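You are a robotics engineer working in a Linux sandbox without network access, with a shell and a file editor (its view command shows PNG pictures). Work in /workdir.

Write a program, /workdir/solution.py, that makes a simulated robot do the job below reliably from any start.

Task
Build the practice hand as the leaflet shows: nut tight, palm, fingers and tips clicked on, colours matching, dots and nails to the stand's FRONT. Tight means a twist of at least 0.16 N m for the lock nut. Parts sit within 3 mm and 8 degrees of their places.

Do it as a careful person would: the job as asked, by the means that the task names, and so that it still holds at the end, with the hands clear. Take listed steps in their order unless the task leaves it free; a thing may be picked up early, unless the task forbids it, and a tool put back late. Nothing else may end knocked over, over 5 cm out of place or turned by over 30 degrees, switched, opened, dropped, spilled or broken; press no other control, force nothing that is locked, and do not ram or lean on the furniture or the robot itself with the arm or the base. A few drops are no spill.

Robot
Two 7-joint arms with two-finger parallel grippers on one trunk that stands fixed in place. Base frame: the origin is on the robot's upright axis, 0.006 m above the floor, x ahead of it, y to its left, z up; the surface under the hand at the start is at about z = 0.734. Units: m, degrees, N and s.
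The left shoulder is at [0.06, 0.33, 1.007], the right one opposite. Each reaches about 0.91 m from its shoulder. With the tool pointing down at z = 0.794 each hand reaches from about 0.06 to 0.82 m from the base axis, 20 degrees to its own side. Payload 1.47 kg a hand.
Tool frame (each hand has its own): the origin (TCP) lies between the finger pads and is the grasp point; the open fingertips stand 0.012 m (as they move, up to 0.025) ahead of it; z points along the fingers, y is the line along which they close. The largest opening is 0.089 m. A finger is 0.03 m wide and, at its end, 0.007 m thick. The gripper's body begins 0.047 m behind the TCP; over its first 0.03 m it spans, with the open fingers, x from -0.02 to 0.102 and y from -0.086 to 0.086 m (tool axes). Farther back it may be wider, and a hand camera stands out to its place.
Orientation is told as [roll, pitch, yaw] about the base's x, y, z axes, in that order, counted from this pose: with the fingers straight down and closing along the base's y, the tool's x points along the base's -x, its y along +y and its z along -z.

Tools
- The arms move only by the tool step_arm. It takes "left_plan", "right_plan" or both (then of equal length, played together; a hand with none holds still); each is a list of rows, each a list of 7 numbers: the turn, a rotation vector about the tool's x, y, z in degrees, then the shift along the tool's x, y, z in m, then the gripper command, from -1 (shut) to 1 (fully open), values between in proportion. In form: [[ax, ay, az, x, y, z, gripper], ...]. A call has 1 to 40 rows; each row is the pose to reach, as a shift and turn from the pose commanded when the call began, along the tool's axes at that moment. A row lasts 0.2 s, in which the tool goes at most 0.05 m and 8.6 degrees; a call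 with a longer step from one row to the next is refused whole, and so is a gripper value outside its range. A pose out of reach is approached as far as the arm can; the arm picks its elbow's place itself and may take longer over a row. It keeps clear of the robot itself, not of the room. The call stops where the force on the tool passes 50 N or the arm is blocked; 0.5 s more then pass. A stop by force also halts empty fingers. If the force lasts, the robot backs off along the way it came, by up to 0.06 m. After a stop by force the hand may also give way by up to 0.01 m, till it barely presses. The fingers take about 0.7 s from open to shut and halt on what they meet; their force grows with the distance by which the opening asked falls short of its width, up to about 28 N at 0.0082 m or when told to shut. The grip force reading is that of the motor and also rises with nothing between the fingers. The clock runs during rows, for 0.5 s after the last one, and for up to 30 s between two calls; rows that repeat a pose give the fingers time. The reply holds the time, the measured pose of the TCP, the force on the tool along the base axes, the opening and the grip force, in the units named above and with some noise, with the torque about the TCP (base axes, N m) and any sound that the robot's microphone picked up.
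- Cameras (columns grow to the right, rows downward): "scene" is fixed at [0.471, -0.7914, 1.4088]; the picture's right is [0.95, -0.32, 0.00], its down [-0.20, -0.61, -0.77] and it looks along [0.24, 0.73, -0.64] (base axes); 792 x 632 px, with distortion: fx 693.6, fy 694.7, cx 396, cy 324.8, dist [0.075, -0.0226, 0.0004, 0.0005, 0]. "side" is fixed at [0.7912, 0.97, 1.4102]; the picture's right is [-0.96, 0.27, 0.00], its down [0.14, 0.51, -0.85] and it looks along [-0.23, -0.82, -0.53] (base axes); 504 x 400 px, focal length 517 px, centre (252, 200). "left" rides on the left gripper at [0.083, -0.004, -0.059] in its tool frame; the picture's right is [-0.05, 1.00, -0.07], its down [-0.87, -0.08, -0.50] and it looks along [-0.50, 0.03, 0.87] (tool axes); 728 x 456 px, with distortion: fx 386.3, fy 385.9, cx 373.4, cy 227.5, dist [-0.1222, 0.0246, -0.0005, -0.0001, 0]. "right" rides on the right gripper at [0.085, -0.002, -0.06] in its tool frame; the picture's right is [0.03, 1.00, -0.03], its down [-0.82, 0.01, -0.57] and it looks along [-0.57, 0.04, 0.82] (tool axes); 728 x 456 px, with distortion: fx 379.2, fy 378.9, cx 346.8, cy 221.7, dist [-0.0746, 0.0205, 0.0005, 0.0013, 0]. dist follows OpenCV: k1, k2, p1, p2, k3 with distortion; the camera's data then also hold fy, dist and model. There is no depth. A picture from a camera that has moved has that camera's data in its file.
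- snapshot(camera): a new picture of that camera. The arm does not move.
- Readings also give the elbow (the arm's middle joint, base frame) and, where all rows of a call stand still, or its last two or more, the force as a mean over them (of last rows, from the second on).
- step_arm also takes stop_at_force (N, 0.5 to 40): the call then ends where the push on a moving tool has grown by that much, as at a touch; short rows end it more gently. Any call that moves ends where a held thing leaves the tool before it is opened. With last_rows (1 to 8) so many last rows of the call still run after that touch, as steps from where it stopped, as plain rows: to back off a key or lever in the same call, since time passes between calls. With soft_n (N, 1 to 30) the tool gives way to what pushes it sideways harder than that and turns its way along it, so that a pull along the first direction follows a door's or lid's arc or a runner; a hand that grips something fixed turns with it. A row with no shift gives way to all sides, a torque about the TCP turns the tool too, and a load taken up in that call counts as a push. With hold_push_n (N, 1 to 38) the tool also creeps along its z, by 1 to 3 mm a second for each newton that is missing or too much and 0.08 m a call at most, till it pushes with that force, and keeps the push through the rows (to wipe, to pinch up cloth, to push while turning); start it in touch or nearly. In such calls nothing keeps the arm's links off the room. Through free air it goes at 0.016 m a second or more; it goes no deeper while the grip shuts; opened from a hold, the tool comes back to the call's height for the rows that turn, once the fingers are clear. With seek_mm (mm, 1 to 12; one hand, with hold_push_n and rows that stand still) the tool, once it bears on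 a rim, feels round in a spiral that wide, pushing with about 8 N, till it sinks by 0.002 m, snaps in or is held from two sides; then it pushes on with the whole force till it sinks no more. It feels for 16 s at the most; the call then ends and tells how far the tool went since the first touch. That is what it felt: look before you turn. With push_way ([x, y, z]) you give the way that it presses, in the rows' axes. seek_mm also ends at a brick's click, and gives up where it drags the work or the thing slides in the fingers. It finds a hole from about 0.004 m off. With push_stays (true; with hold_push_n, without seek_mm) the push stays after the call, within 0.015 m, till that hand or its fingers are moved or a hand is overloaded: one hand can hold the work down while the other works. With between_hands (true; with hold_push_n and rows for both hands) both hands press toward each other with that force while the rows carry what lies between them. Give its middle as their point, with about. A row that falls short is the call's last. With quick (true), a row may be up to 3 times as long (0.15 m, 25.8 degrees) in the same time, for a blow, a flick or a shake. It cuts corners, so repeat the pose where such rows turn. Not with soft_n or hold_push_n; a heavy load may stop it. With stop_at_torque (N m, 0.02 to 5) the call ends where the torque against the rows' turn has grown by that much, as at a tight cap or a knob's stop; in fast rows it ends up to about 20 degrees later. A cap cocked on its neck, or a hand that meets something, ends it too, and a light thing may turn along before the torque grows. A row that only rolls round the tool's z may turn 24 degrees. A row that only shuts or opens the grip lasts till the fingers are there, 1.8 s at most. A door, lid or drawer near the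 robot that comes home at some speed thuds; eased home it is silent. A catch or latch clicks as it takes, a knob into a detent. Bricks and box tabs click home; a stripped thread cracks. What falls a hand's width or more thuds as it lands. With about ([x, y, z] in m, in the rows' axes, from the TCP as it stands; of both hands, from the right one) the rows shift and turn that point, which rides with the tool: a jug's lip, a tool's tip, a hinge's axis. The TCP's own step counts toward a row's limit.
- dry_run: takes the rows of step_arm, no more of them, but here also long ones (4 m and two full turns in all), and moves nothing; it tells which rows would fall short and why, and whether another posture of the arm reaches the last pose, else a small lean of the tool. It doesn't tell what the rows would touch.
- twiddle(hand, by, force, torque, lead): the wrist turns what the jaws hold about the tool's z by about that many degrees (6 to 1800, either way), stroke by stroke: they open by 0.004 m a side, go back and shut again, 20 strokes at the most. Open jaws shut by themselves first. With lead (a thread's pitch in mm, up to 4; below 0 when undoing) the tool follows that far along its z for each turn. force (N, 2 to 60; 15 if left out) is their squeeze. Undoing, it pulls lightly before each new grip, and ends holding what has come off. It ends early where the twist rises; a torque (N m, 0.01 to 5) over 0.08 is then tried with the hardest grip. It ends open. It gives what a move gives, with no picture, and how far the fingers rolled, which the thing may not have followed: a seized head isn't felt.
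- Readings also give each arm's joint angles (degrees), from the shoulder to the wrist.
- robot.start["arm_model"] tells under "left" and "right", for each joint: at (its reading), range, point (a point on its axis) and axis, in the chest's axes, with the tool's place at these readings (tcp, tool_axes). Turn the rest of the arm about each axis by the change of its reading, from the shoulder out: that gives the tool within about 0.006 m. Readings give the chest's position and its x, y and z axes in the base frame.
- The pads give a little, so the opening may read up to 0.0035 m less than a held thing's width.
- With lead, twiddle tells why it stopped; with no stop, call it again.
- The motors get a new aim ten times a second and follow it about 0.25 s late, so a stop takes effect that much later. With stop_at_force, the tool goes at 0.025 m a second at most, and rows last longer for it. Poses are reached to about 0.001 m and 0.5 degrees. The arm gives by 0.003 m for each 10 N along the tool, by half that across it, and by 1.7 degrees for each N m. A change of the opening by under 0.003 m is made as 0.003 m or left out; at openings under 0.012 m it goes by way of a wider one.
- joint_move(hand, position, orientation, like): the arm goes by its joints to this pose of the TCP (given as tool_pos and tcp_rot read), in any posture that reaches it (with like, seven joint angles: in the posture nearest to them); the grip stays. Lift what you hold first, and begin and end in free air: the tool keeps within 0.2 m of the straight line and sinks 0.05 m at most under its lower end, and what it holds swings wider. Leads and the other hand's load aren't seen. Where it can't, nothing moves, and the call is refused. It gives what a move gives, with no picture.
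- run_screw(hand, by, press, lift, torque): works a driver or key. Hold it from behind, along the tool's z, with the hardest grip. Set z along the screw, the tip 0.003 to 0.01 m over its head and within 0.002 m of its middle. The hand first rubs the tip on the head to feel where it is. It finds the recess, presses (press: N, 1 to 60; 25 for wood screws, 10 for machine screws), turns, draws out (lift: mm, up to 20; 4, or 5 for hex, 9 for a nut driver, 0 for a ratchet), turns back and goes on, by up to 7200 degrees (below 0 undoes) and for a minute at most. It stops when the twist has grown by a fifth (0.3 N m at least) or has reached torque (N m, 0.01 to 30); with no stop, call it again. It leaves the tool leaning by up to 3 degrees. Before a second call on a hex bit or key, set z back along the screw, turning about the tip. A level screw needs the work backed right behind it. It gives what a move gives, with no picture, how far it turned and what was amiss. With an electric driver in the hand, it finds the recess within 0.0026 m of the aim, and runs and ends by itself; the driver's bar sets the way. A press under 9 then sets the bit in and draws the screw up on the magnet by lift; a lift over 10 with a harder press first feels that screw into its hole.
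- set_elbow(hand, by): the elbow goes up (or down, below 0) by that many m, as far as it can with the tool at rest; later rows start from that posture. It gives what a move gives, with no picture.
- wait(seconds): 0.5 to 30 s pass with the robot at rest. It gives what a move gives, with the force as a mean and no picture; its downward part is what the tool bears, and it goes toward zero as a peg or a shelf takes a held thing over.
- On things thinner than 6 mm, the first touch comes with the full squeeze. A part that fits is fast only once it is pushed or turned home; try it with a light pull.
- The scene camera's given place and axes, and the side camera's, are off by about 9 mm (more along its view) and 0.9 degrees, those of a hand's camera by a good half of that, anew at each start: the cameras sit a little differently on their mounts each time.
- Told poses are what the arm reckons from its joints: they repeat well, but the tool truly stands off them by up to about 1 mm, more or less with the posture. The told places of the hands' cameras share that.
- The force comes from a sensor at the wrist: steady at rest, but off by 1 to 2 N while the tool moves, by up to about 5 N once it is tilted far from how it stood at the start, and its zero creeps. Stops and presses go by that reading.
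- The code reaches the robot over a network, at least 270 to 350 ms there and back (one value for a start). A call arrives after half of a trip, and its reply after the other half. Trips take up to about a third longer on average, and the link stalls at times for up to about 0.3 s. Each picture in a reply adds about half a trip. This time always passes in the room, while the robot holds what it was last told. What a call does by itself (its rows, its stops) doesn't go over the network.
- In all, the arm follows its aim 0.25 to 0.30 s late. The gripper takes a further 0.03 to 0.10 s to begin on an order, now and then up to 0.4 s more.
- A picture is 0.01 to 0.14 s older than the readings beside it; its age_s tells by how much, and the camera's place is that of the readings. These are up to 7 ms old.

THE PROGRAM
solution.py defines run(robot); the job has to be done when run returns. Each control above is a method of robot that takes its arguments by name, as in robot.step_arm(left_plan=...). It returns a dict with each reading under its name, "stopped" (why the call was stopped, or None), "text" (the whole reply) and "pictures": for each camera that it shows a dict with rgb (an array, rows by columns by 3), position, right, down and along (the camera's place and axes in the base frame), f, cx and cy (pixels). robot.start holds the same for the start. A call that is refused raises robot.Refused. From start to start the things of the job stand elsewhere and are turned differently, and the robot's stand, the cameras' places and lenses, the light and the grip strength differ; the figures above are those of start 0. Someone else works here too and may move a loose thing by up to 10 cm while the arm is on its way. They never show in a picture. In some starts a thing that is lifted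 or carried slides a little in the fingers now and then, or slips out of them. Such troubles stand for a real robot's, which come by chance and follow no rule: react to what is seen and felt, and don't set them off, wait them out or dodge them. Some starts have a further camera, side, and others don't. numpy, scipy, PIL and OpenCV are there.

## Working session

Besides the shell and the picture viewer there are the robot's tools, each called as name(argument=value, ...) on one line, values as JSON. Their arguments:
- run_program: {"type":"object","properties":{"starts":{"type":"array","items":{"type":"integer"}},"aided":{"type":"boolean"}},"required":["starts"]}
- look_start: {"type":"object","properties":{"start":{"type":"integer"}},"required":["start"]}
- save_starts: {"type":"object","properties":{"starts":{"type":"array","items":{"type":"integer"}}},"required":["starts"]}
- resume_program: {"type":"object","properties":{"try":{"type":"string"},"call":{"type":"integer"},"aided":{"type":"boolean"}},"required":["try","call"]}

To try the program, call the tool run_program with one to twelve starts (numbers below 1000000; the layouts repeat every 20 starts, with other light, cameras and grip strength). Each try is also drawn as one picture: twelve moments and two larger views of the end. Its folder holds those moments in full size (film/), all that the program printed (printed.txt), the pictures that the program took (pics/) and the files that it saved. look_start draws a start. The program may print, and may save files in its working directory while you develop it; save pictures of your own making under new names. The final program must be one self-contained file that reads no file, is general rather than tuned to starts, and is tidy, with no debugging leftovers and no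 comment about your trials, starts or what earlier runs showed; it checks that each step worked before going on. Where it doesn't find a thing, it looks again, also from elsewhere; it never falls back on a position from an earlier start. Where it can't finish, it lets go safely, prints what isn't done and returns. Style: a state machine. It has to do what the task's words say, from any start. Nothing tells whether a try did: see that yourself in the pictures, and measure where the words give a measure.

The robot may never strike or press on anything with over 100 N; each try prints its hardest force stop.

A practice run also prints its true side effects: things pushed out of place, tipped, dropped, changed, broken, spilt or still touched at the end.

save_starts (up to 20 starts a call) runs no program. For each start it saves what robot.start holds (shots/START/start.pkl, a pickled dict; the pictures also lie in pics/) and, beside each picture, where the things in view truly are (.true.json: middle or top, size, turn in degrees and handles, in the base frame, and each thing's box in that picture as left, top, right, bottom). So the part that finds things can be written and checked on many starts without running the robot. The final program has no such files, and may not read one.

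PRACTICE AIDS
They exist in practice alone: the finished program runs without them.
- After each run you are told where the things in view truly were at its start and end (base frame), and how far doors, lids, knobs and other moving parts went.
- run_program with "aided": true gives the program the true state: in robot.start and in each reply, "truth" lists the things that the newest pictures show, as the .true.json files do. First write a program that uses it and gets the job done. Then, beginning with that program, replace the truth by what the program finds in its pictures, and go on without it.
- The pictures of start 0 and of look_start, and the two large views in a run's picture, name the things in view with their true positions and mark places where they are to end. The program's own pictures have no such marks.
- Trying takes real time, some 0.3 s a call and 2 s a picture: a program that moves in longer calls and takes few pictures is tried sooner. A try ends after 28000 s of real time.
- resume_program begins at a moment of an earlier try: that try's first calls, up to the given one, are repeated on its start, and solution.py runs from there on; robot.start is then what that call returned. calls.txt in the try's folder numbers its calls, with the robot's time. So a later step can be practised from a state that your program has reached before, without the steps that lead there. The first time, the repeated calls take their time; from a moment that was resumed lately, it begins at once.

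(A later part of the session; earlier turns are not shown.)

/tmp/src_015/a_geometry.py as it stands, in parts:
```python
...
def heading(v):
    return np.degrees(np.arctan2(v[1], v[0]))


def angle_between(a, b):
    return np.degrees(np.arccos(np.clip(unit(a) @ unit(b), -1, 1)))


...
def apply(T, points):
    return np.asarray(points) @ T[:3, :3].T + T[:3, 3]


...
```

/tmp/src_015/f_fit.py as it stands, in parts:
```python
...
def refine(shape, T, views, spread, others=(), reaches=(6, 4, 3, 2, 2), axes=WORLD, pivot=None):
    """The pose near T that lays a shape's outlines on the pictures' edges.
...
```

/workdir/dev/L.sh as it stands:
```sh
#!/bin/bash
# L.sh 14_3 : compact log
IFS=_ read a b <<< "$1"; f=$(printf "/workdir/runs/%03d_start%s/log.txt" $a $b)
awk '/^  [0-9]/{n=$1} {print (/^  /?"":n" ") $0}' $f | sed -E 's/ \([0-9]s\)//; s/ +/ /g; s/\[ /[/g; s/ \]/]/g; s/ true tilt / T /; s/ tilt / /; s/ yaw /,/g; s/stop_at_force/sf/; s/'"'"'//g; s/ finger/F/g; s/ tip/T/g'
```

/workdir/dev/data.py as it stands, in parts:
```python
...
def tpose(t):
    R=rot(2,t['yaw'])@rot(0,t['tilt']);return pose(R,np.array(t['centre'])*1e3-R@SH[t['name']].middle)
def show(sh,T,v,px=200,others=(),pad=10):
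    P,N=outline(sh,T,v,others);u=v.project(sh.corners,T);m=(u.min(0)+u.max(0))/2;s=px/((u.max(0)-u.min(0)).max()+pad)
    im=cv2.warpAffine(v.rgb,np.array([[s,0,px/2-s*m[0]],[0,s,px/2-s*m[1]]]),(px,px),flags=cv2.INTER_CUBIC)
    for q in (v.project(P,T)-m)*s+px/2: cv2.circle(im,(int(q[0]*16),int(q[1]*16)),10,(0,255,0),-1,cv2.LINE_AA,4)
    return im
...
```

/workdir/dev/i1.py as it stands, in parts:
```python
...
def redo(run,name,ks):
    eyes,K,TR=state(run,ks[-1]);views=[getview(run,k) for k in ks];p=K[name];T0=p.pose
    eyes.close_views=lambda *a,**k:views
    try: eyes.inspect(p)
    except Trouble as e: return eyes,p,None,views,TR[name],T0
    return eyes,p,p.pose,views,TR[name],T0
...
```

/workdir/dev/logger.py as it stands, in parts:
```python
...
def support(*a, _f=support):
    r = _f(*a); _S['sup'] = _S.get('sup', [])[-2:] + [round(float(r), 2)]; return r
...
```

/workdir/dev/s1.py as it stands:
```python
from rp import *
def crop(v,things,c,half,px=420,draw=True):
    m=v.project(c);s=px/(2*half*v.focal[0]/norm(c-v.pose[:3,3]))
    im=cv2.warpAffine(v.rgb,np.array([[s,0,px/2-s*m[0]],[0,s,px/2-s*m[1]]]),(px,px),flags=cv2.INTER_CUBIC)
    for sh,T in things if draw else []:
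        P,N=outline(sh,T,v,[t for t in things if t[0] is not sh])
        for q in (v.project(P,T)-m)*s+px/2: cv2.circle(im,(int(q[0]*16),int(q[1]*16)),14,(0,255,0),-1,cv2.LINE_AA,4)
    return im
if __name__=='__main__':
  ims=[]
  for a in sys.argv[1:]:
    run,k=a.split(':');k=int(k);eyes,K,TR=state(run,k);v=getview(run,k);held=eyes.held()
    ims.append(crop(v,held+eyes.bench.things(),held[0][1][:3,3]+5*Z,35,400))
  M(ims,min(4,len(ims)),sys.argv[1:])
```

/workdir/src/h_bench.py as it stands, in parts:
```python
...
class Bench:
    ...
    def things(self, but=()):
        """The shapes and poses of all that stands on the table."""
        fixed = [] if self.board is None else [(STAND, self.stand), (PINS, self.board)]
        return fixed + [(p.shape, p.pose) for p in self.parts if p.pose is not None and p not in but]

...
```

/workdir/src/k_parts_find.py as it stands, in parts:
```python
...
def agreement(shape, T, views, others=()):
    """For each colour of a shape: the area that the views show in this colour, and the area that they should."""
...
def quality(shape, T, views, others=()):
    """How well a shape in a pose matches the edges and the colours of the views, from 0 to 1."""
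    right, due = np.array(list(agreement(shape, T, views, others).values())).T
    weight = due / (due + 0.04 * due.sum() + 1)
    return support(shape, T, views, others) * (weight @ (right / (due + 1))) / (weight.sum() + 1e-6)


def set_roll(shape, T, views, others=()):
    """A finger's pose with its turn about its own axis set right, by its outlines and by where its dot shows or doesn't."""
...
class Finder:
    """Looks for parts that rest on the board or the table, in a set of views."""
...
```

View /workdir/v/m.png

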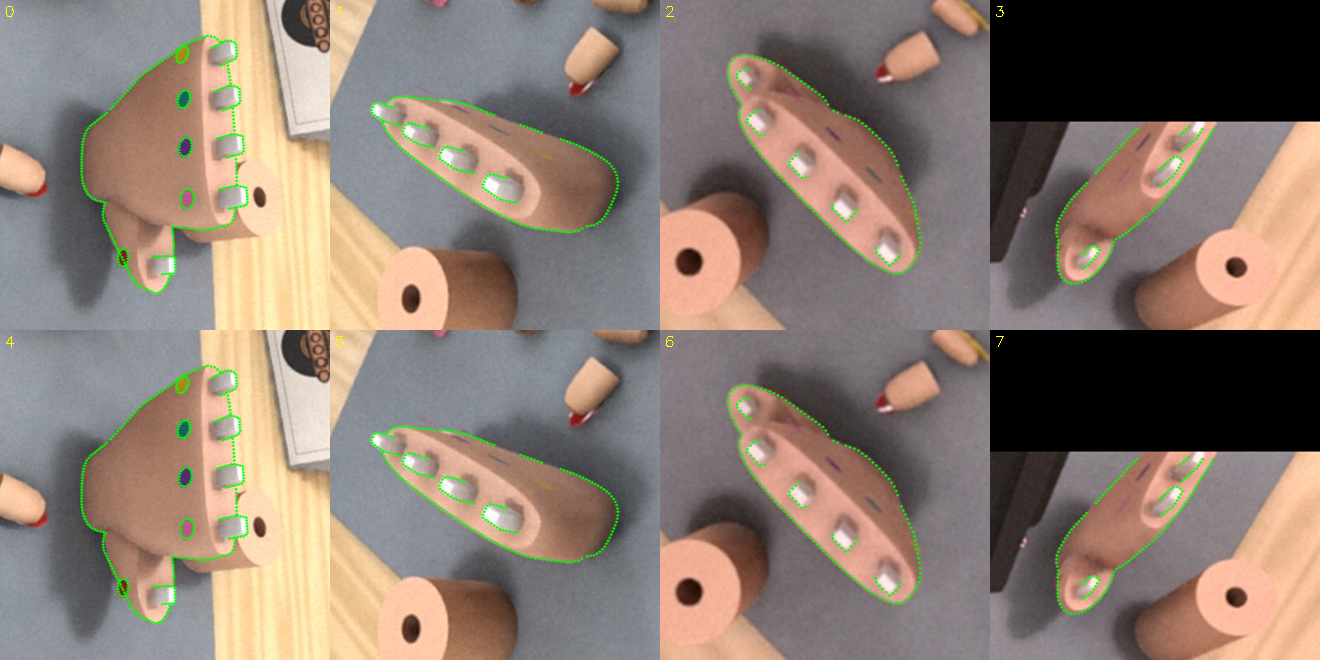

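```bash
cd /workdir/dev; cat > i2.py <<'E'
from i1 import *
# verbose replay of one inspection: i2.py run name k1 k2
run,name=sys.argv[1:3];ks=[int(k) for k in sys.argv[3:]]
def g(self,shape,place,f=Finder.guesses):
    r=f(self,shape,place);nm=[p.name for p in self.bench.parts if p.shape is shape][0]
    print(' g',nm,[(round(m),round(float(s),2),round(heading(T[:3,0])),round(angle_between(T[:3,2],Z))) for m,s,T in r[:4]]);return r
def po(self,shape,T,f=Finder.polish):
    r=f(self,shape,T);nm=[p.name for p in self.bench.parts if p.shape is shape][0]
    print(' p',nm,apply(T,shape.middle).round(),round(heading(T[:3,0])),round(angle_between(T[:3,2],Z)),'->',round(r[0],2),apply(r[1],shape.middle).round(),round(heading(r[1][:3,0])),round(angle_between(r[1][:3,2],Z)));return r
Finder.guesses,Finder.polish=g,po
eyes,p,T,views,tr,T0=redo(run,name,ks)
print('true',tr['centre'],tr['yaw'],tr['tilt'],'before',apply(T0,p.shape.middle),heading(T0[:3,0]),angle_between(T0[:3,2],Z))
p.pose=None;oth=eyes.bench.things();Tt=refine(p.shape,tpose(tr),views,(3,3,5,2,2,2),oth)
if p.is_finger: Tt=set_roll(p.shape,Tt,views,oth)
print('q true',quality(p.shape,Tt,views,oth),support(p.shape,Tt,views,oth),{k:v.round().tolist() for k,v in agreement(p.shape,Tt,views,oth).items()})
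M([show(p.shape,Tt,v,330,pad=50) for v in views]+[crop(v,[],apply(Tt,p.shape.middle),p.shape.radius+10,330) for v in views],4)
E
timeout 200 python3 i2.py 16_2 palm 78 83; for s in 5 16 13 6; do ./L.sh 16_$s | grep -E "snap|!!|search|survey" | grep -B3 -E "seemed" | cut -c1-150 | tr '\n' ';'; echo; done
```

```text
 g palm [(2779, 0.65, -75, 0), (2680, 0.59, 90, 0), (2369, 0.35, -75, 93), (2359, 0.34, 60, 93)]
 p palm [750.  19. 799.] -75 0 -> 0.23 [751.  22. 796.] -78 5
 p palm [750.  53. 799.] 90 0 -> 0.48 [748.  53. 798.] 95 0
true [0.75, 0.026, 0.798] -85.0 0 before [750.19  25.58 798.45] -84.8087729085401 0.14583727349971035
q true 0.7662644042730045 0.853602381672873 {'skin': [13028.0, 13489.0], 'white': [998.0, 1313.0], 'red': [48.0, 48.0], 'pink': [48.0, 48.0], 'purple': [48.0, 48.0], 'teal': [48.0, 48.0], 'yellow': [48.0, 48.0], 'hole': [0.0, 0.0]}
 409 snap left; 420 snap left; 426 snap left;426 !! locate [ringF] n426: the ringF is not where it seemed to be; 432 snap left; 438 snap left;438 !! locate [ringF] n438: the ringF is not where it seemed to be; 445 snap left; 453 snap left;453 !! locate [ringF] n453: the ringF is not where it seemed to be;
 407 snap left; 412 snap left; 417 snap left;417 !! locate [ringF] n417: the ringF is not where it seemed to be; 423 snap left; 428 snap left;428 !! locate [ringF] n428: the ringF is not where it seemed to be; 434 snap left; 439 snap left;439 !! locate [ringF] n439: the ringF is not where it seemed to be; 445 snap left; 450 snap left;450 !! locate [ringF] n450: the ringF is not where it seemed to be;
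 407 snap right; 415 snap left; 421 snap left;421 !! locate [ringF] n421: the ringF is not where it seemed to be;
 269 snap right; 280 snap right; 286 snap right;286 !! locate [thumbT] n286: the thumbT is not where it seemed to be;
```

```bash
cd /workdir/dev; timeout 200 python3 i2.py 16_5 "ring finger" 420 426 | grep -v "^ g"; cp ../v/m.png /tmp/a.png; timeout 200 python3 i2.py 16_16 "ring finger" 412 417| grep -v "^ g";  cp ../v/m.png /tmp/b.png; timeout 200 python3 i2.py 16_13 "ring finger" 415 421| grep -v "^ g";  cp ../v/m.png /tmp/c.png; timeout 200 python3 i2.py 16_6 "thumb tip" 280 286| grep -v "^ g"; python3 -c "
import cv2,numpy as np
cv2.imwrite('../v/m.png',np.vstack([cv2.imread(f) for f in ('/tmp/a.png','/tmp/b.png','/tmp/c.png','../v/m.png')]))"
```

```text
 p ring finger [618. 264. 780.] 135 0 -> 0.6 [618. 264. 780.] 147 1
 p index finger [618. 264. 779.] 30 0 -> 0.67 [618. 264. 781.] 25 0
 p middle finger [618. 264. 783.] 105 0 -> 0.41 [618. 264. 784.] 79 1
 p little finger [618. 264. 773.] 120 0 -> 0.36 [617. 263. 772.] 118 3
true [0.618, 0.264, 0.78] 22.0 0 before [618.04 263.94 780.5 ] 17.319075966669008 0.16744119178675035
q true 0.4754852396103836 0.6088643982474067 {'skin': [0.0, 0.0], 'white': [0.0, 0.0], 'teal': [4.0, 4.0], 'hole': [0.0, 0.0]}
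 p ring finger [759. 429. 773.] -165 0 -> 0.61 [760. 428. 773.] -144 0
 p index finger [759. 429. 772.] 45 0 -> 0.72 [760. 428. 774.] 42 0
 p middle finger [759. 429. 776.] 150 0 -> 0.41 [760. 428. 775.] 158 3
 p little finger [763. 429. 766.] 150 0 -> 0.23 [761. 428. 765.] 162 3
true [0.76, 0.426, 0.773] 40.0 0 before [763.14 428.56 773.05] -150.51785810060454 0.4725354763281672
q true 0.0 0.4648399626028363 {'skin': [0.0, 0.0], 'white': [0.0, 0.0], 'teal': [0.0, 0.0], 'hole': [0.0, 0.0]}
 p ring finger [709. 466. 775.] -135 0 -> 0.57 [709. 467. 772.] -174 0
 p index finger [709. 466. 773.] 135 0 -> 0.73 [709. 467. 773.] 164 0
 p middle finger [709. 466. 778.] 15 0 -> 0.32 [709. 466. 778.] -1 0
 p little finger [709. 466. 767.] 45 0 -> 0.21 [708. 467. 766.] 38 2
true [0.711, 0.412, 0.775] -62.0 0 before [709.13 466.4  772.48] -167.73512741303583 0.8672896114327743
q true 0.7831780016565278 0.8732518361085244 {'skin': [2436.0, 2525.0], 'white': [197.0, 257.0], 'teal': [53.0, 53.0], 'hole': [0.0, 0.0]}
 p thumb tip [ 694. -342.  743.] 94 94 -> 0.41 [ 694. -343.  742.] 90 93
 p thumb tip [ 687. -342.  743.] -109 94 -> 0.27 [ 689. -341.  743.] -99 90
true [0.694, -0.344, 0.742] 95.0 99 before [ 696.97 -345.74  739.04] 110.01575853521453 106.93281586305733
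q true 0.12384818142430325 0.35643415940799505 {'skin': [2298.0, 3935.0], 'red': [68.0, 289.0], 'hole': [19.0, 247.0]}
```

View /workdir/v/m.png

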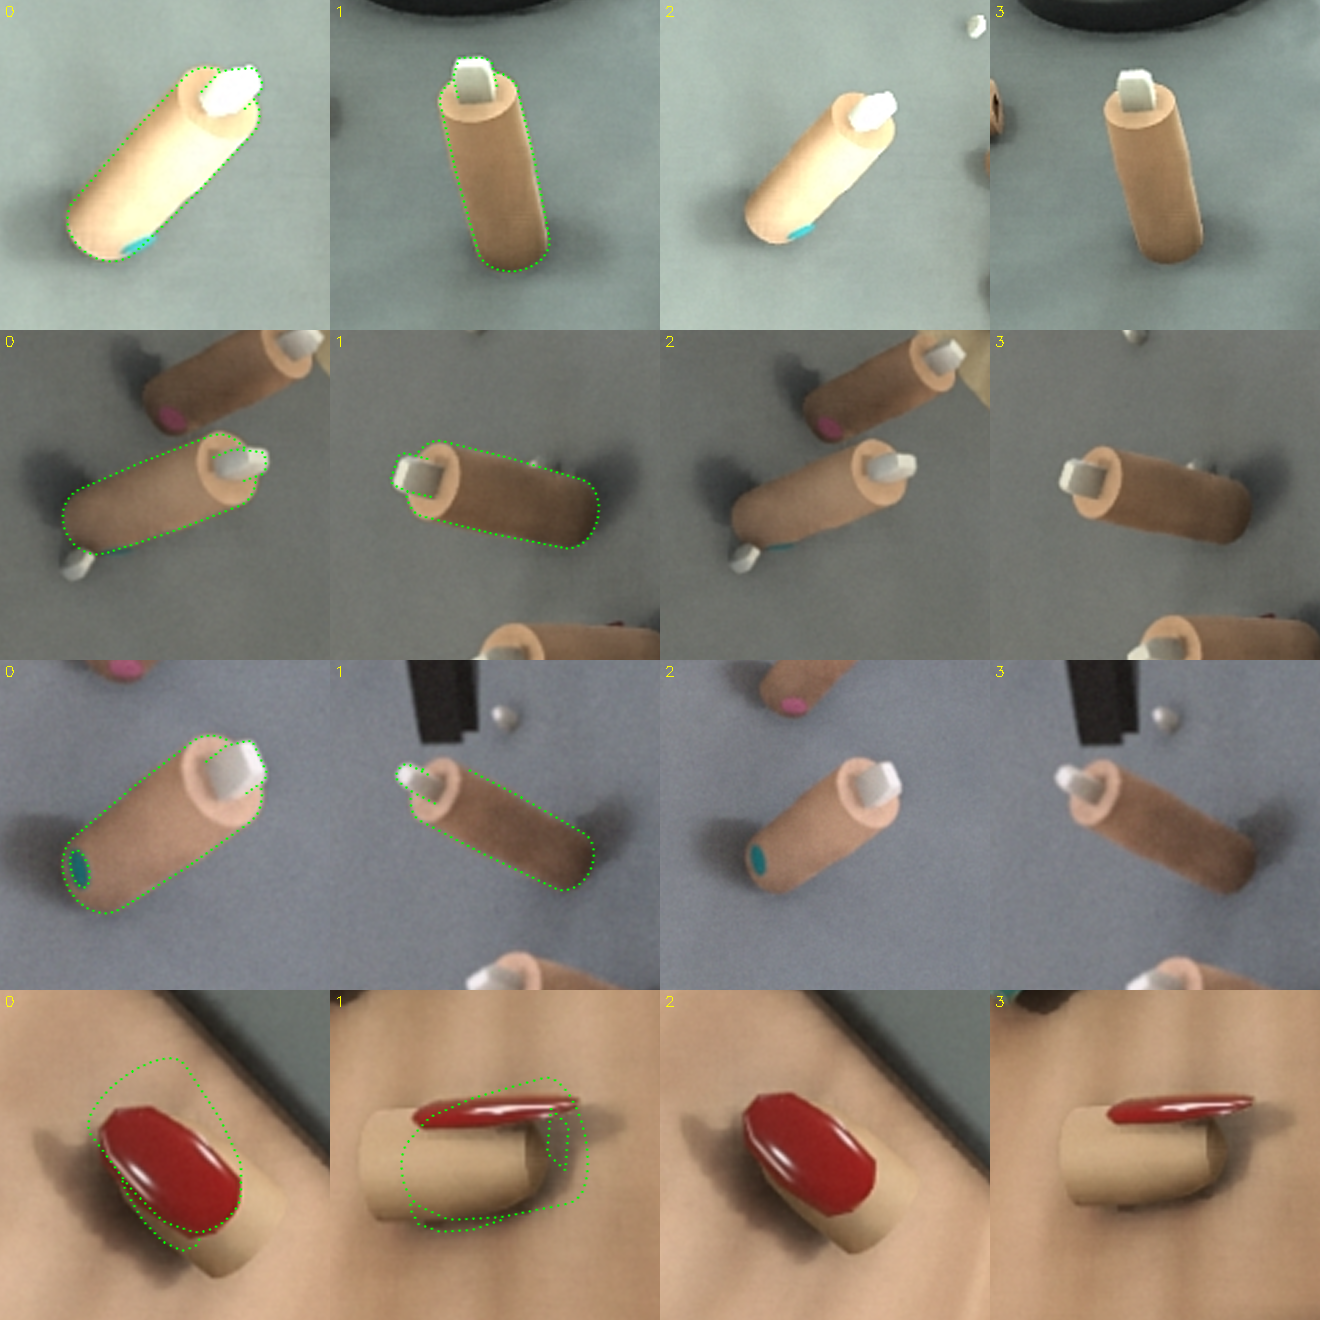

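```bash
cd /workdir; dev/L.sh 16_7 | awk '$1>=72' | grep -vE "joint|snap|withdraw" | cut -c1-170
```

```text
 weak True
81 inspect palm [791.3 -146.6 769.6] 90.7,-131.1 | err [1.3 0.4 0.6] T 91,-131.0
81 plan palm: right merit -0.11 th-90 ph-110 w55.2 cost 5.3 to [803.1 -292.8 770.9] seats=False 
81 pick palm
 82 t154 step_ r [693.9 -136.9 885.8] F [-0.1 0. -1.] Tz0.00 w66.8 
87 confirm palm q0.85 [791.1 -146.8 769.4] 91.4,-131.1 | err [1.1 0.2 0.4] T 91,-131.0
 88 t164 step_ r [829.6 -180.5 799.4] F [-0.1 0.2 -0.1] Tz-0.02 w66.8 {sf: 5.0} {stopped: row 10: touch}
 89 t165 step_ r [828.5 -180.8 799.8] F [-0.2 0.3 -0.2] Tz-0.03 w66.8 
 90 t167 step_ r [817.8 -190.3 829.3] F [-0.1 0.3 -0.3] Tz-0.02 w66.8 {sf: 5.0} 
90 !! pick [palm] n90: the jaws missed the palm
 91 t170 step_ r [817.3 -190.2 882.2] F [-0.5 0.3 -0.3] Tz-0.04 w66.8 {sf: 10} 
100 inspect palm [790.7 -143.7 769.7] 90.4,-131.9 | err [0.7 0.3 0.7] T 90,-132.0
100 plan palm: right merit -0.15 th-90 ph-110 w55.2 cost 5.4 to [803.1 -292.8 770.9] seats=False 
100 pick palm
 101 t184 step_ r [693.5 -137.2 884.8] F [-0.1 0. -1.] Tz0.00 w66.8 
106 confirm palm q0.84 [790.6 -143.9 769.7] 91.0,-132.0 | err [0.6 0.1 0.7] T 90,-132.0
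 107 t194 step_ r [827.5 -178.4 798.3] F [-0.3 0.3 -0.4] Tz-0.03 w66.8 {sf: 5.0} {stopped: row 10: touch}
 108 t195 step_ r [827.9 -178.8 799.1] F [-0.2 0.4 -0.1] Tz-0.03 w66.8 
 109 t198 step_ r [818. -188.7 830.4] F [-0.3 0.3 0.2] Tz-0.04 w66.8 {sf: 5.0} 
109 !! pick [palm] n109: the jaws missed the palm
 110 t201 step_ r [817.9 -189.2 882.7] F [-0.4 0.3 -0.2] Tz-0.03 w66.8 {sf: 10} 
119 inspect palm [790.3 -141. 770.] 90.2,-133.2 | err [1.3 -0. 1.] T 90,-133.0
119 plan palm: right merit -0.07 th-90 ph-110 w55.2 cost 4.9 to [803.1 -292.8 770.9] seats=False 
119 pick palm
 120 t215 step_ r [692.7 -134.7 885.] F [0.2 0.1 -1.] Tz-0.01 w66.8 
125 confirm palm q0.83 [790.1 -141.5 769.8] 90.7,-133.3 | err [1.1 -0.5 0.8] T 90,-133.0
 126 t225 step_ r [827.8 -175.3 795.9] F [0.3 -0.2 0.3] Tz0.00 w67.2 {sf: 5.0} 
 127 t226 step_ r [829. -174.4 792.3] F [-0.1 0.3 -0.3] Tz-0.02 w66.8 {sf: 5.0} 
 128 t228 step_ r [829.2 -174.9 793.4] F [-0.4 -0.2 2.1] Tz-0.02 w52.2 
 129 t230 step_ r [829.1 -175.5 818.] F [-0.3 0.2 -0.4] Tz-0.02 w0.0 {sf: 10} {stopped: row 6: the held thing left the tool}
 130 t232 step_ r [829. -175.5 817.9] F [-0.2 0.3 -0.3] Tz-0.03 w52.2 
130 !! pick [palm] n130: the palm slipped out of the jaws
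 131 t235 step_ r [829.2 -176. 881.7] F [-0.3 0.2 -0.6] Tz-0.03 w52.2 {sf: 10} 
141 search palm [790.5 -129.7 770.9] 88.7,-139.7 | err [1.5 0.3 0.9] T 89,-140.0
151 inspect palm [790.5 -129.6 771.] 88.8,-139.6 | err [1.5 0.4 1.] T 89,-140.0
151 plan palm: right merit 0.01 th-80 ph-100 w55.5 cost 6.2 to [803.1 -292.8 770.9] seats=False 
151 pick palm
 152 t265 step_ r [693. -121.6 886.7] F [0.2 0.4 -0.7] Tz-0.04 w67.2 
157 confirm palm q0.82 [790.6 -129.5 770.8] 89.4,-139.6 | err [1.6 0.5 0.8] T 89,-140.0
 158 t275 step_ r [828.7 -164.8 793.6] F [-0.2 -0.2 0.1] Tz0.01 w67.2 {sf: 5.0} 
 159 t277 step_ r [830.5 -163.8 790.6] F [0.1 -0.3 0.2] Tz0.01 w67.2 {sf: 5.0} 
 160 t279 step_ r [830.6 -164.2 790.7] F [-0.3 0. 2.1] Tz0.01 w54.2 
 161 t281 step_ r [830.4 -164.1 830.9] F [-0.3 0. -1.5] Tz0.00 w54.2 {sf: 10} 
162 sight_held q0.83 [789.7 -127.6 811.3] 89.3,-139.4 | err [-0.3 -1.6 0.3] T 88,-141.0 inhand [-6.6 -0.3 19.4]
162 set_down right
166 sight_held q0.88 [773.5 -248.4 811.3] 93.1,-160.0 | err [-0.5 -1.4 0.3] T 92,-162.0 inhand [-6.6 -0.2 19.5]
 167 t291 step_ r [798.5 -296.8 794.6] F [0.1 -0.1 -1.1] Tz0.01 w54.2 {sf: 5.0} 
 168 t294 step_ r [798.8 -296.8 791.5] F [0.3 -0.1 -0.1] Tz0.00 w54.2 {sf: 2.5} {stopped: row 10: touch}
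168 release palm
 169 t296 step_ r [798.8 -296.8 791.4] F [0.4 -0.1 0.] Tz0.00 w61.6 
 170 t299 step_ r [783.3 -288.9 841.3] F [0. 0. -0.4] Tz0.00 w61.6 {sf: 10} 
 171 t301 step_ r [783.9 -288.7 870.8] F [0.4 0. -0.5] Tz0.00 w61.6 {sf: 10} 
180 inspect palm [774. -247.9 766.5] 95.9,-162.1 | err [1. 0.1 0.5] T 96,-162.0
180 plan palm: right merit 0.23 th90 ph80 w55.5 cost 0.4 to [802.4 -292.1 1772.3] seats=False left merit 1.17 th-70 ph0 w35.6 cost 0.0 to [723.2 47.9 844.1]
180 pick palm
 181 t315 step_ r [677. -227.2 884.4] F [-0.1 0.4 -0.8] Tz-0.04 w67.5 
186 confirm palm q0.76 [773.6 -247.7 766.6] 96.2,-162.1 | err [0.6 0.3 0.6] T 96,-162.0
 187 t325 step_ r [795.5 -292.3 798.2] F [-0.2 0. -0.2] Tz0.00 w67.5 {sf: 5.0} {stopped: row 10: touch}
 188 t326 step_ r [795.9 -292.5 799.3] F [-0.1 0.1 -0.2] Tz0.00 w67.5 
 189 t328 step_ r [788.9 -290.8 826.1] F [0.2 0. 0.] Tz0.01 w67.5 {sf: 5.0} 
189 !! pick [palm] n189: the jaws missed the palm
 190 t331 step_ r [788.6 -290.5 883.2] F [0. -0.1 -0.1] Tz0.01 w67.5 {sf: 10} 
```

```bash
cd /workdir; for s in 6 16; do echo "=== $s"; dev/L.sh 16_$s | grep -E "weak|slide_on|CLICK|on_seat|!!|press" | cut -c1-150; done; dev/L.sh 16_16 | grep track | cut -c1-100 | uniq -f5 | head
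```

```text
=== 6
 weak False
160 slide_on palm k0 True off [-0.5 0.4 0.3]
164 bear 26 load [0.6 0.4 24.1] turned [-0.1 0.4 0.1] off [-1.1 0. -0.9] CLICK
169 on_seat palm q0.75 [-0. -0.1 -0.6] [0.2 0. -0.4] SEAT [724.7 70.2 884.8] 0.0,-88.6 | err [0.7 1.2 -0.2] T 0,-88.0
260 slide_on thumbF k0 True off [-0.1 0.6 1.6]
264 bear 26 load [3.1 -5.2 22.5] turned [-0.2 -0. -0.1] off [0.1 0.7 0.5] CLICK
269 on_seat thumbF q0.76 [0.1 -0.3 0.2] [-0.1 -0.1 -0.5] SEAT [725.7 22.6 897.3] 0.0,-88.0 | err [-0.3 0.6 0.3] T 0,-89.0
286 !! locate [thumbT] n286: the thumbT is not where it seemed to be
346 slide_on thumbT k0 True off [0.2 0.1 4.4]
348 bear 26 load [0.5 -2.2 20.6] turned [-0.4 0.1 -0.3] off [0.3 0.2 -0.8] CLICK
353 on_seat thumbT q0.70 [0. 0.3 0.] [-0.2 0.6 -0.6] SEAT [726.3 23.2 924.5] 0.0,-87.6 | err [1.3 1.2 0.5] T 1,-88.0
398 slide_on ringF k0 True off [-0.3 -0.4 1.4]
400 bear 16 load [0.8 -0.7 13.8] turned [0.1 0.2 0.1] off [-0.3 -0.6 0.5] CLICK
405 on_seat ringF q0.64 [0.1 -1.3 -0.] [-1.6 -0.1 0.5] SEAT [723.7 95.1 952.8] 0.0,-88.1 | err [0.7 0.1 -0.2] T 0,-87.0
=== 16
 weak False
148 slide_on palm k0 True off [0.4 -0.2 0.6]
152 bear 26 load [-0.1 -0.3 24.8] turned [-0.1 0.1 0.] off [0.3 -0.3 -0.7] CLICK
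157 on_seat palm q0.74 [-0. -0.1 -0.4] [-0.1 0.1 0.3] SEAT [728.8 123.5 887.3] 0.0,-87.7 | err [0.8 -0.5 0.3] T 0,-87.0
237 slide_on thumbF k0 True off [-0.2 0.4 1.6]
239 bear 16 load [1.1 -2.7 14.4] turned [0.4 0.1 -0.4] off [-0. 0.3 0.5] CLICK
244 on_seat thumbF q0.73 [0. -0.6 0.1] [-0.8 -0.2 -0.1] SEAT [730.9 76.3 899.8] 0.0,-87.5 | err [0.9 0.3 0.8] T 0,-88.0
333 slide_on thumbT k0 True off [0.8 0.7 5.3]
342 on_seat thumbT q0.54 [-2.1 -0.3 3.] [-1.1 1.5 2.8] SEAT [730.7 76.1 926.9] 0.0,-87.2 | err [0.7 -0.9 -3.1] T 2,-83.0
342 press thumbT
376 on_seat thumbT q0.61 [-0.5 0.2 2.4] [2. -1.8 -0.2] SEAT [730.5 77.7 926.9] 0.0,-87.3 | err [1.5 -0.3 -2.1] T 6,-85.0
376 press thumbT
407 on_seat thumbT q0.55 [-0.9 -0. 1.4] [3.4 -1.6 -2.6] SEAT [730.4 77.7 926.9] 0.0,-87.4 | err [2.4 -0.3 -1.1] T 9,-88.0
417 !! locate [ringF] n417: the ringF is not where it seemed to be
428 !! locate [ringF] n428: the ringF is not where it seemed to be
439 !! locate [ringF] n439: the ringF is not where it seemed to be
450 !! locate [ringF] n450: the ringF is not where it seemed to be
142 track s[0.72, 0.72, 0.72] [728.3 137.] -87.7 true [728. 137.] -89.0
145 track s[0.78, 0.78, 0.78] [728.3 137.1] -87.7 true [728. 137.] -89.0
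157 track s[0.69, 0.69, 0.69] [728.2 137.2] -87.7 true [728. 137.] -89.0
231 track s[0.72, 0.72, 0.72] [728. 137.1] -87.0 true [728. 137.] -89.0
244 track s[0.71, 0.71, 0.71] [728.2 137.2] -87.5 true [728. 137.] -89.0
325 track s[0.71, 0.71, 0.71] [727.6 136.8] -87.3 true [728. 137.] -89.0
328 track s[0.72, 0.72, 0.72] [727.7 136.8] -87.3 true [728. 137.] -89.0
342 track s[0.73, 0.73, 0.73] [728.1 137.] -87.2 true [727. 137.] -89.0
376 track s[0.77, 0.77, 0.77] [728.1 138.6] -87.3 true [727. 137.] -89.0
407 track s[0.77, 0.77, 0.77] [728. 138.6] -87.4 true [727. 138.] -89.0
```

```bash
cd /workdir; dev/L.sh 16_16 | awk '$1>=290 && $1<=407' | grep -vE "joint|snap|withdraw|track" | cut -c1-150; echo; dev/L.sh 16_6 | awk '$1>=405' | grep -E "plan|inspect|sight" | cut -c1-140
```

```text
297 inspect thumbT [633.8 5.9 760.3] 0.2,29.1 | err [0.8 0.9 0.3] T 0,30.0
297 plan thumbT: left merit 0.68 th40 ph-170 w18.9 cost -0.0 to [730.9 76.3 910.3] seats=True 
297 pick thumbT
 298 t525 step_ l [576.5 44.3 836.6] F [0.5 -0.1 -0.4] Tz-0.02 w30.7 
304 confirm thumbT q0.82 [633.2 5.8 760.2] 0.3,29.3 | err [0.2 0.8 0.2] T 0,30.0
 305 t536 step_ l [628.8 1.6 779.7] F [0.2 -0.2 -0.2] Tz0.04 w30.4 {sf: 5.0} 
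 306 t537 step_ l [629.9 2.8 776.7] F [0.2 -0.3 -0.2] Tz0.05 w30.7 {sf: 5.0} 
 307 t538 step_ l [629.8 2.8 776.8] F [0.2 -0.3 0.1] Tz0.04 w18.9 
 308 t541 step_ l [630. 3.3 817.6] F [0.2 0.1 -0.4] Tz0.01 w18.9 {sf: 10} 
309 sight_held q0.55 [633.1 6.2 801.1] 2.8,29.3 | err [0.1 1.2 0.1] T 1,32.0 inhand [-18.2 0.1 28.]
309 put_on left
317 sight_held q0.51 [730.7 76.9 971.2] 0.2,-87.6 | err [0.7 0.9 0.2] T 2,-85.0 inhand [-18.3 0.1 27.6]
 318 t556 step_ l [729.2 80.3 958.8] F [0.4 -0.1 -0.6] Tz-0.02 w18.9 {sf: 5.0} 
325 sight_held q0.46 [730.7 75.6 942.8] 1.2,-87.5 | err [0.7 0.6 0.8] T 2,-85.0 inhand [-17.7 0.5 28.5]
325 aim 2 [728.7 79.8 943.3] move [-0.5 0.5 -16.1] turn [1.2 0.5 0.1]
 326 t566 step_ l [729.1 80.1 954.9] F [0.1 0. -0.8] Tz0.00 w18.9 {sf: 5.0} 
328 sight_held q0.46 [731.2 75.8 938.3] 1.0,-87.5 | err [1.2 -0.2 0.3] T 2,-85.0 inhand [-17.7 0. 28.6]
328 aim 2 [727.6 80.2 943.1] move [-1.2 -0.3 -11.8] turn [-0.8 -0.4 0.1]
 329 t569 step_ l [727.6 79.9 955.6] F [0.2 0. -0.7] Tz-0.02 w18.9 {sf: 5.0} 
 330 t573 step_ l [728.6 80.1 950.3] F [0.3 -0.4 0.2] Tz0.00 w18.9 {sf: 4} {stopped: row 15: touch}
 331 t575 step_ l [727.4 80.4 950.2] F [2.3 -1.5 3.7] Tz-0.02 w18.9 
331 bear 6 load [2.1 -1.5 4.4] turned [-0.2 -0. 0.] off [-0.1 0.2 7.2]
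 332 t576 step_ l [728. 80.6 949.5] F [1.8 -1.1 9.1] Tz-0.02 w18.9 
332 bear 11 load [1.6 -1.1 9.8] turned [-0. 0.2 0.1] off [0.4 0.5 6.5]
 333 t578 step_ l [728.4 80.8 948.3] F [1. -1.4 13.2] Tz-0.02 w18.9 
333 bear 16 load [0.8 -1.4 13.9] turned [-0. 0.2 0.1] off [0.8 0.7 5.3]
333 slide_on thumbT k0 True off [0.8 0.7 5.3]
 334 t580 step_ l [728.3 80.9 948.1] F [0.4 -2. 15.6] Tz-0.01 w18.9 
334 bear 16 load [0.2 -2. 16.3] turned [-0.1 0.1 0.] off [0.7 0.7 5.1]
 335 t582 step_ l [728.2 80.9 947.3] F [1.8 -3.3 18.1] Tz-0.01 w18.9 
335 bear 21 load [1.6 -3.3 18.8] turned [0.1 0.2 -0.] off [0.6 0.8 4.3]
 336 t584 step_ l [728.6 81.3 945.7] F [3.3 -3.9 23.5] Tz-0.14 w18.9 
336 bear 26 load [3.1 -3.9 24.2] turned [0.2 0.1 -0.4] off [1. 1.3 2.7]
 337 t586 step_ l [728.4 82.4 939.2] F [3.6 -4.7 22.] Tz-0.13 w18.9 
337 bear 31 load [3.4 -4.7 22.7] turned [0.3 0.7 -0.1] off [0.5 2.5 -3.9]
 338 t587 step_ l [728.3 82.5 939.3] F [3.7 -1.2 -0.7] Tz-0.06 w18.9 
338 release thumbT clicks 0 off [0.5 2.5 -3.8]
 339 t588 step_ l [727.3 82.6 939.5] F [0.2 -0.3 -0.7] Tz-0.01 w26.4 
 340 t591 step_ l [720.5 109.1 971.9] F [0.2 0. -1.] Tz-0.02 w26.4 {sf: 10} 
342 on_seat thumbT q0.54 [-2.1 -0.3 3.] [-1.1 1.5 2.8] SEAT [730.7 76.1 926.9] 0.0,-87.2 | err [0.7 -0.9 -3.1] T 2,-83.0
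342 press thumbT
 346 t601 step_ r [618.6 78.7 994.8] F [0.5 0.6 -1.3] Tz-0.07 w0.0 
 351 t611 step_ r [736.5 61.6 962.7] F [2.1 0.7 -0.2] Tz0.32 w0.0 {sf: 5.0} 
 352 t615 step_ r [736.1 62. 955.8] F [2.2 0.3 3.] Tz0.36 w0.0 {sf: 4} 
 353 t617 step_ r [736. 61.9 955.8] F [3.4 1.3 6.3] Tz0.32 w0.0 
353 bear 6 load [1.3 0.6 6.5] turned [0.3 0.3 -0.1]
 354 t619 step_ r [735.9 62.3 955.8] F [2.8 0.2 9.9] Tz0.35 w0.0 
354 bear 11 load [0.7 -0.5 10.1] turned [-0. 0.1 -0.2]
 355 t620 step_ r [736. 62.4 955.7] F [3.2 -0.2 15.3] Tz0.25 w0.0 
355 bear 16 load [1.1 -0.9 15.5] turned [0.3 0.3 0.1]
 356 t622 step_ r [735.6 62.5 956.] F [3. -0.1 20.6] Tz0.29 w0.0 
356 bear 21 load [0.9 -0.8 20.8] turned [0.2 0.3 -0.2]
 357 t624 step_ r [735.5 62.9 956.] F [3.1 -0.5 25.1] Tz0.20 w0.0 
357 bear 26 load [1. -1.2 25.3] turned [-0.1 0.1 -0.1]
 358 t626 step_ r [735.5 62.8 955.7] F [3.1 -2.5 29.5] Tz0.20 w0.0 
358 bear 31 load [1. -3.2 29.7] turned [0.3 0.4 -0.2]
 359 t628 step_ r [735.4 62.9 955.6] F [3.9 -2. 36.2] Tz0.16 w0.0 
359 bear 36 load [1.8 -2.7 36.4] turned [0.3 0.5 -0.]
 360 t630 step_ r [735.2 63.3 955.4] F [4.6 -2.3 38.4] Tz0.14 w0.0 
360 bear 40 load [2.5 -3. 38.6] turned [-0.1 0.1 0.2]
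 361 t632 step_ r [735.4 63.6 955.3] F [3.6 -3.1 41.6] Tz0.17 w0.0 
361 bear 42 load [1.5 -3.8 41.8] turned [-0.3 0. -0.2]
 362 t634 step_ r [735.2 63.6 955.6] F [2.5 0.7 0.3] Tz0.33 w0.0 
 363 t636 step_ r [735.6 61.4 991.6] F [1.9 0.4 -0.5] Tz0.29 w0.0 
376 on_seat thumbT q0.61 [-0.5 0.2 2.4] [2. -1.8 -0.2] SEAT [730.5 77.7 926.9] 0.0,-87.3 | err [1.5 -0.3 -2.1] T 6,-85.0
376 press thumbT
 379 t662 step_ r [460.3 -397.1 1096.6] F [0.3 1. -0.9] Tz-0.07 w0.0 
 383 t670 step_ r [735.4 63.4 961.2] F [2.2 0.7 0.] Tz0.34 w0.0 {sf: 5.0} 
 384 t675 step_ r [735.7 63.4 955.2] F [2.2 0.7 1.] Tz0.34 w0.0 {sf: 4} {stopped: row 15: touch}
 385 t677 step_ r [735.2 63.1 955.1] F [3.3 0.7 4.5] Tz0.28 w0.0 
385 bear 6 load [1.1 0. 4.5] turned [0.3 -0.3 -0.1]
 386 t678 step_ r [734.8 62.9 955.1] F [3.7 0.9 10.3] Tz0.24 w0.0 
386 bear 11 load [1.5 0.2 10.3] turned [-0.1 -0. -0.1]
 387 t680 step_ r [735.2 63.3 954.9] F [2.6 -0.8 14.5] Tz0.34 w0.0 
387 bear 16 load [0.4 -1.5 14.5] turned [-0.1 0.4 0.2]
 388 t682 step_ r [734.4 63.7 954.6] F [2.7 -1.4 20.6] Tz0.27 w0.0 
388 bear 21 load [0.5 -2.1 20.6] turned [0.3 0.5 -0.1]
 389 t684 step_ r [734. 63.8 954.6] F [3.1 -1.2 24.4] Tz0.22 w0.0 
389 bear 26 load [0.9 -1.9 24.4] turned [-0. -0.1 -0.2]
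 390 t686 step_ r [733.9 63.7 954.3] F [3.8 -1.7 30.2] Tz0.22 w0.0 
390 bear 31 load [1.6 -2.4 30.2] turned [0. 0.2 -0.2]
 391 t688 step_ r [733.8 63.8 954.2] F [3.4 -3. 34.5] Tz0.20 w0.0 
391 bear 36 load [1.2 -3.7 34.5] turned [-0.1 0.2 -0.]
 392 t690 step_ r [734.5 63.9 954.3] F [1.5 0.1 2.7] Tz0.36 w0.0 {stopped: row 5: the arm was blocked (hand on something outside)}
392 bear 40 load [-0.7 -0.6 2.7] turned [0.6 0.5 -0.3]
 393 t692 step_ r [732.9 62.1 953.6] F [8.3 0.5 35.3] Tz0.22 w0.0 
393 bear 42 load [6.1 -0.2 35.3] turned [0.7 0.9 -0.5]
 394 t694 step_ r [734.3 63.8 953.9] F [1.8 0.6 2.6] Tz0.36 w0.0 {stopped: row 5: the arm was blocked (hand on something outside)}
394 bear 42 load [-0.4 -0.1 2.6] turned [0.4 0.5 -0.]
 395 t695 step_ r [734.9 64. 990.4] F [2.1 0.7 -0.2] Tz0.32 w0.0 
407 on_seat thumbT q0.55 [-0.9 -0. 1.4] [3.4 -1.6 -2.6] SEAT [730.4 77.7 926.9] 0.0,-87.4 | err [2.4 -0.3 -1.1] T 9,-88.0
```

```bash
cd /workdir; for r in 15_1 15_11 15_12 16_3 16_5 16_6 16_8 16_13 16_16; do dev/L.sh $r | grep -E "plan.*T:.*True|HO|bear|slide_on|release.*clicks|plan.*merit.*merit|sight_held" | awk -v r=$r '/plan/{p=$3" "$7" "$8; s=""} /sight_held/{t=$NF} /bear/{gsub(/[][]/,""); if($12=="off") s=s" "$7":"$15} /release.*T clicks/{print r,p,t,s,$5}'; done; cd dev; cat s2.py; timeout 100 python3 s2.py "thumb tip" 16_16:328 16_16:341 16_16:342 16_16:376 16_16:407 16_8:336
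```

```text
15_1 thumbT: th-25 ph20 28.2]  4.8:7.6 9.3:6.8 14.:6.2 18.7:4.6 5.1:4.6 0
15_11 thumbT: th40 ph-170 27.7]  4.7:7. 9.4:6. 13.5:4.3 4.5:4.4 0
15_12 thumbT: th45 ph-10 26.5]  5.2:7. 8.5:5.4 3.8:5.3 0
16_3 thumbT: th40 ph-180 26.3]  5.2:7.5 9.1:6.7 13.3:4.8 14.9:4.7 18.7:3.8 20.5:-0.2 1
16_3 ringT: th20 ph-90 27.8]  5.3:6.6 9.8:6.1 12.5:4.9 15.9:4.4 19.5:3.5 19.3:-0.8 1
16_5 thumbT: th-35 ph0 27.2]  5.4:6.2 9.5:6. 10.5:1. 1
16_6 thumbT: th-90 ph130 21.7]  5.:5.9 10.1:5.8 14.:4.4 18.3:3.7 20.6:-0.8 1
16_8 thumbT: th-30 ph0 28.2]  5.4:6.5 9.:6.1 15.6:5.6 18.9:3.7 20.8:3.6 20.6:-0.3 1
16_8 ringT: th-25 ph90 27.7]  4.9:6. 12.1:5.8 13.4:4.2 15.3:3.9 15.7:0. 1
16_13 thumbT: th30 ph-180 26.4]  5.2:7.2 8.1:6.9 14.1:4.6 15.7:0.6 1
16_13 ringT: th-35 ph0 28.3]  4.8:7.3 9.7:6.7 13.6:5. 15.3:4.8 20.3:4.1 20.:-0.3 1
16_16 thumbT: th40 ph-170 28.6]  4.4:7.2 9.8:6.5 13.9:5.3 16.3:5.1 18.8:4.3 24.2:2.7 22.7:-3.9 0
from s1 import *
ims=[];name=sys.argv[1]
for a in sys.argv[2:]:
    run,k=a.split(':');k=[i for i in ids(run) if i<=int(k)][-1];eyes,K,TR=state(run,k);v=getview(run,k);p=K[name];print(run,k,TR[name])
    ims.append(crop(v,[],apply(eyes.bench.seat(p),8*Z),32,380,False))
M(ims,min(4,len(ims)),sys.argv[2:])
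16_16 328 {'name': 'red nail fingertip', 'centre': [0.73, 0.076, 0.938], 'size': [0.019, 0.019, 0.033], 'yaw': -85.0, 'tilt': 2, 'foot_top_z': [0.922, 0.955]}
16_16 341 {'name': 'red nail fingertip', 'centre': [0.73, 0.077, 0.93], 'size': [0.019, 0.019, 0.033], 'yaw': -83.0, 'tilt': 2, 'foot_top_z': [0.913, 0.947]}
16_16 342 {'name': 'red nail fingertip', 'centre': [0.73, 0.077, 0.93], 'size': [0.019, 0.019, 0.033], 'yaw': -83.0, 'tilt': 2, 'foot_top_z': [0.913, 0.947]}
16_16 376 {'name': 'red nail fingertip', 'centre': [0.729, 0.078, 0.929], 'size': [0.019, 0.019, 0.033], 'yaw': -85.0, 'tilt': 6, 'foot_top_z': [0.911, 0.947]}
16_16 407 {'name': 'red nail fingertip', 'centre': [0.728, 0.078, 0.928], 'size': [0.019, 0.019, 0.033], 'yaw': -88.0, 'tilt': 9, 'foot_top_z': [0.91, 0.947]}
16_8 336 {'name': 'red nail fingertip', 'centre': [0.68, 0.064, 0.94], 'size': [0.019, 0.019, 0.033], 'yaw': -80.0, 'tilt': 0, 'foot_top_z': [0.923, 0.956]}
```

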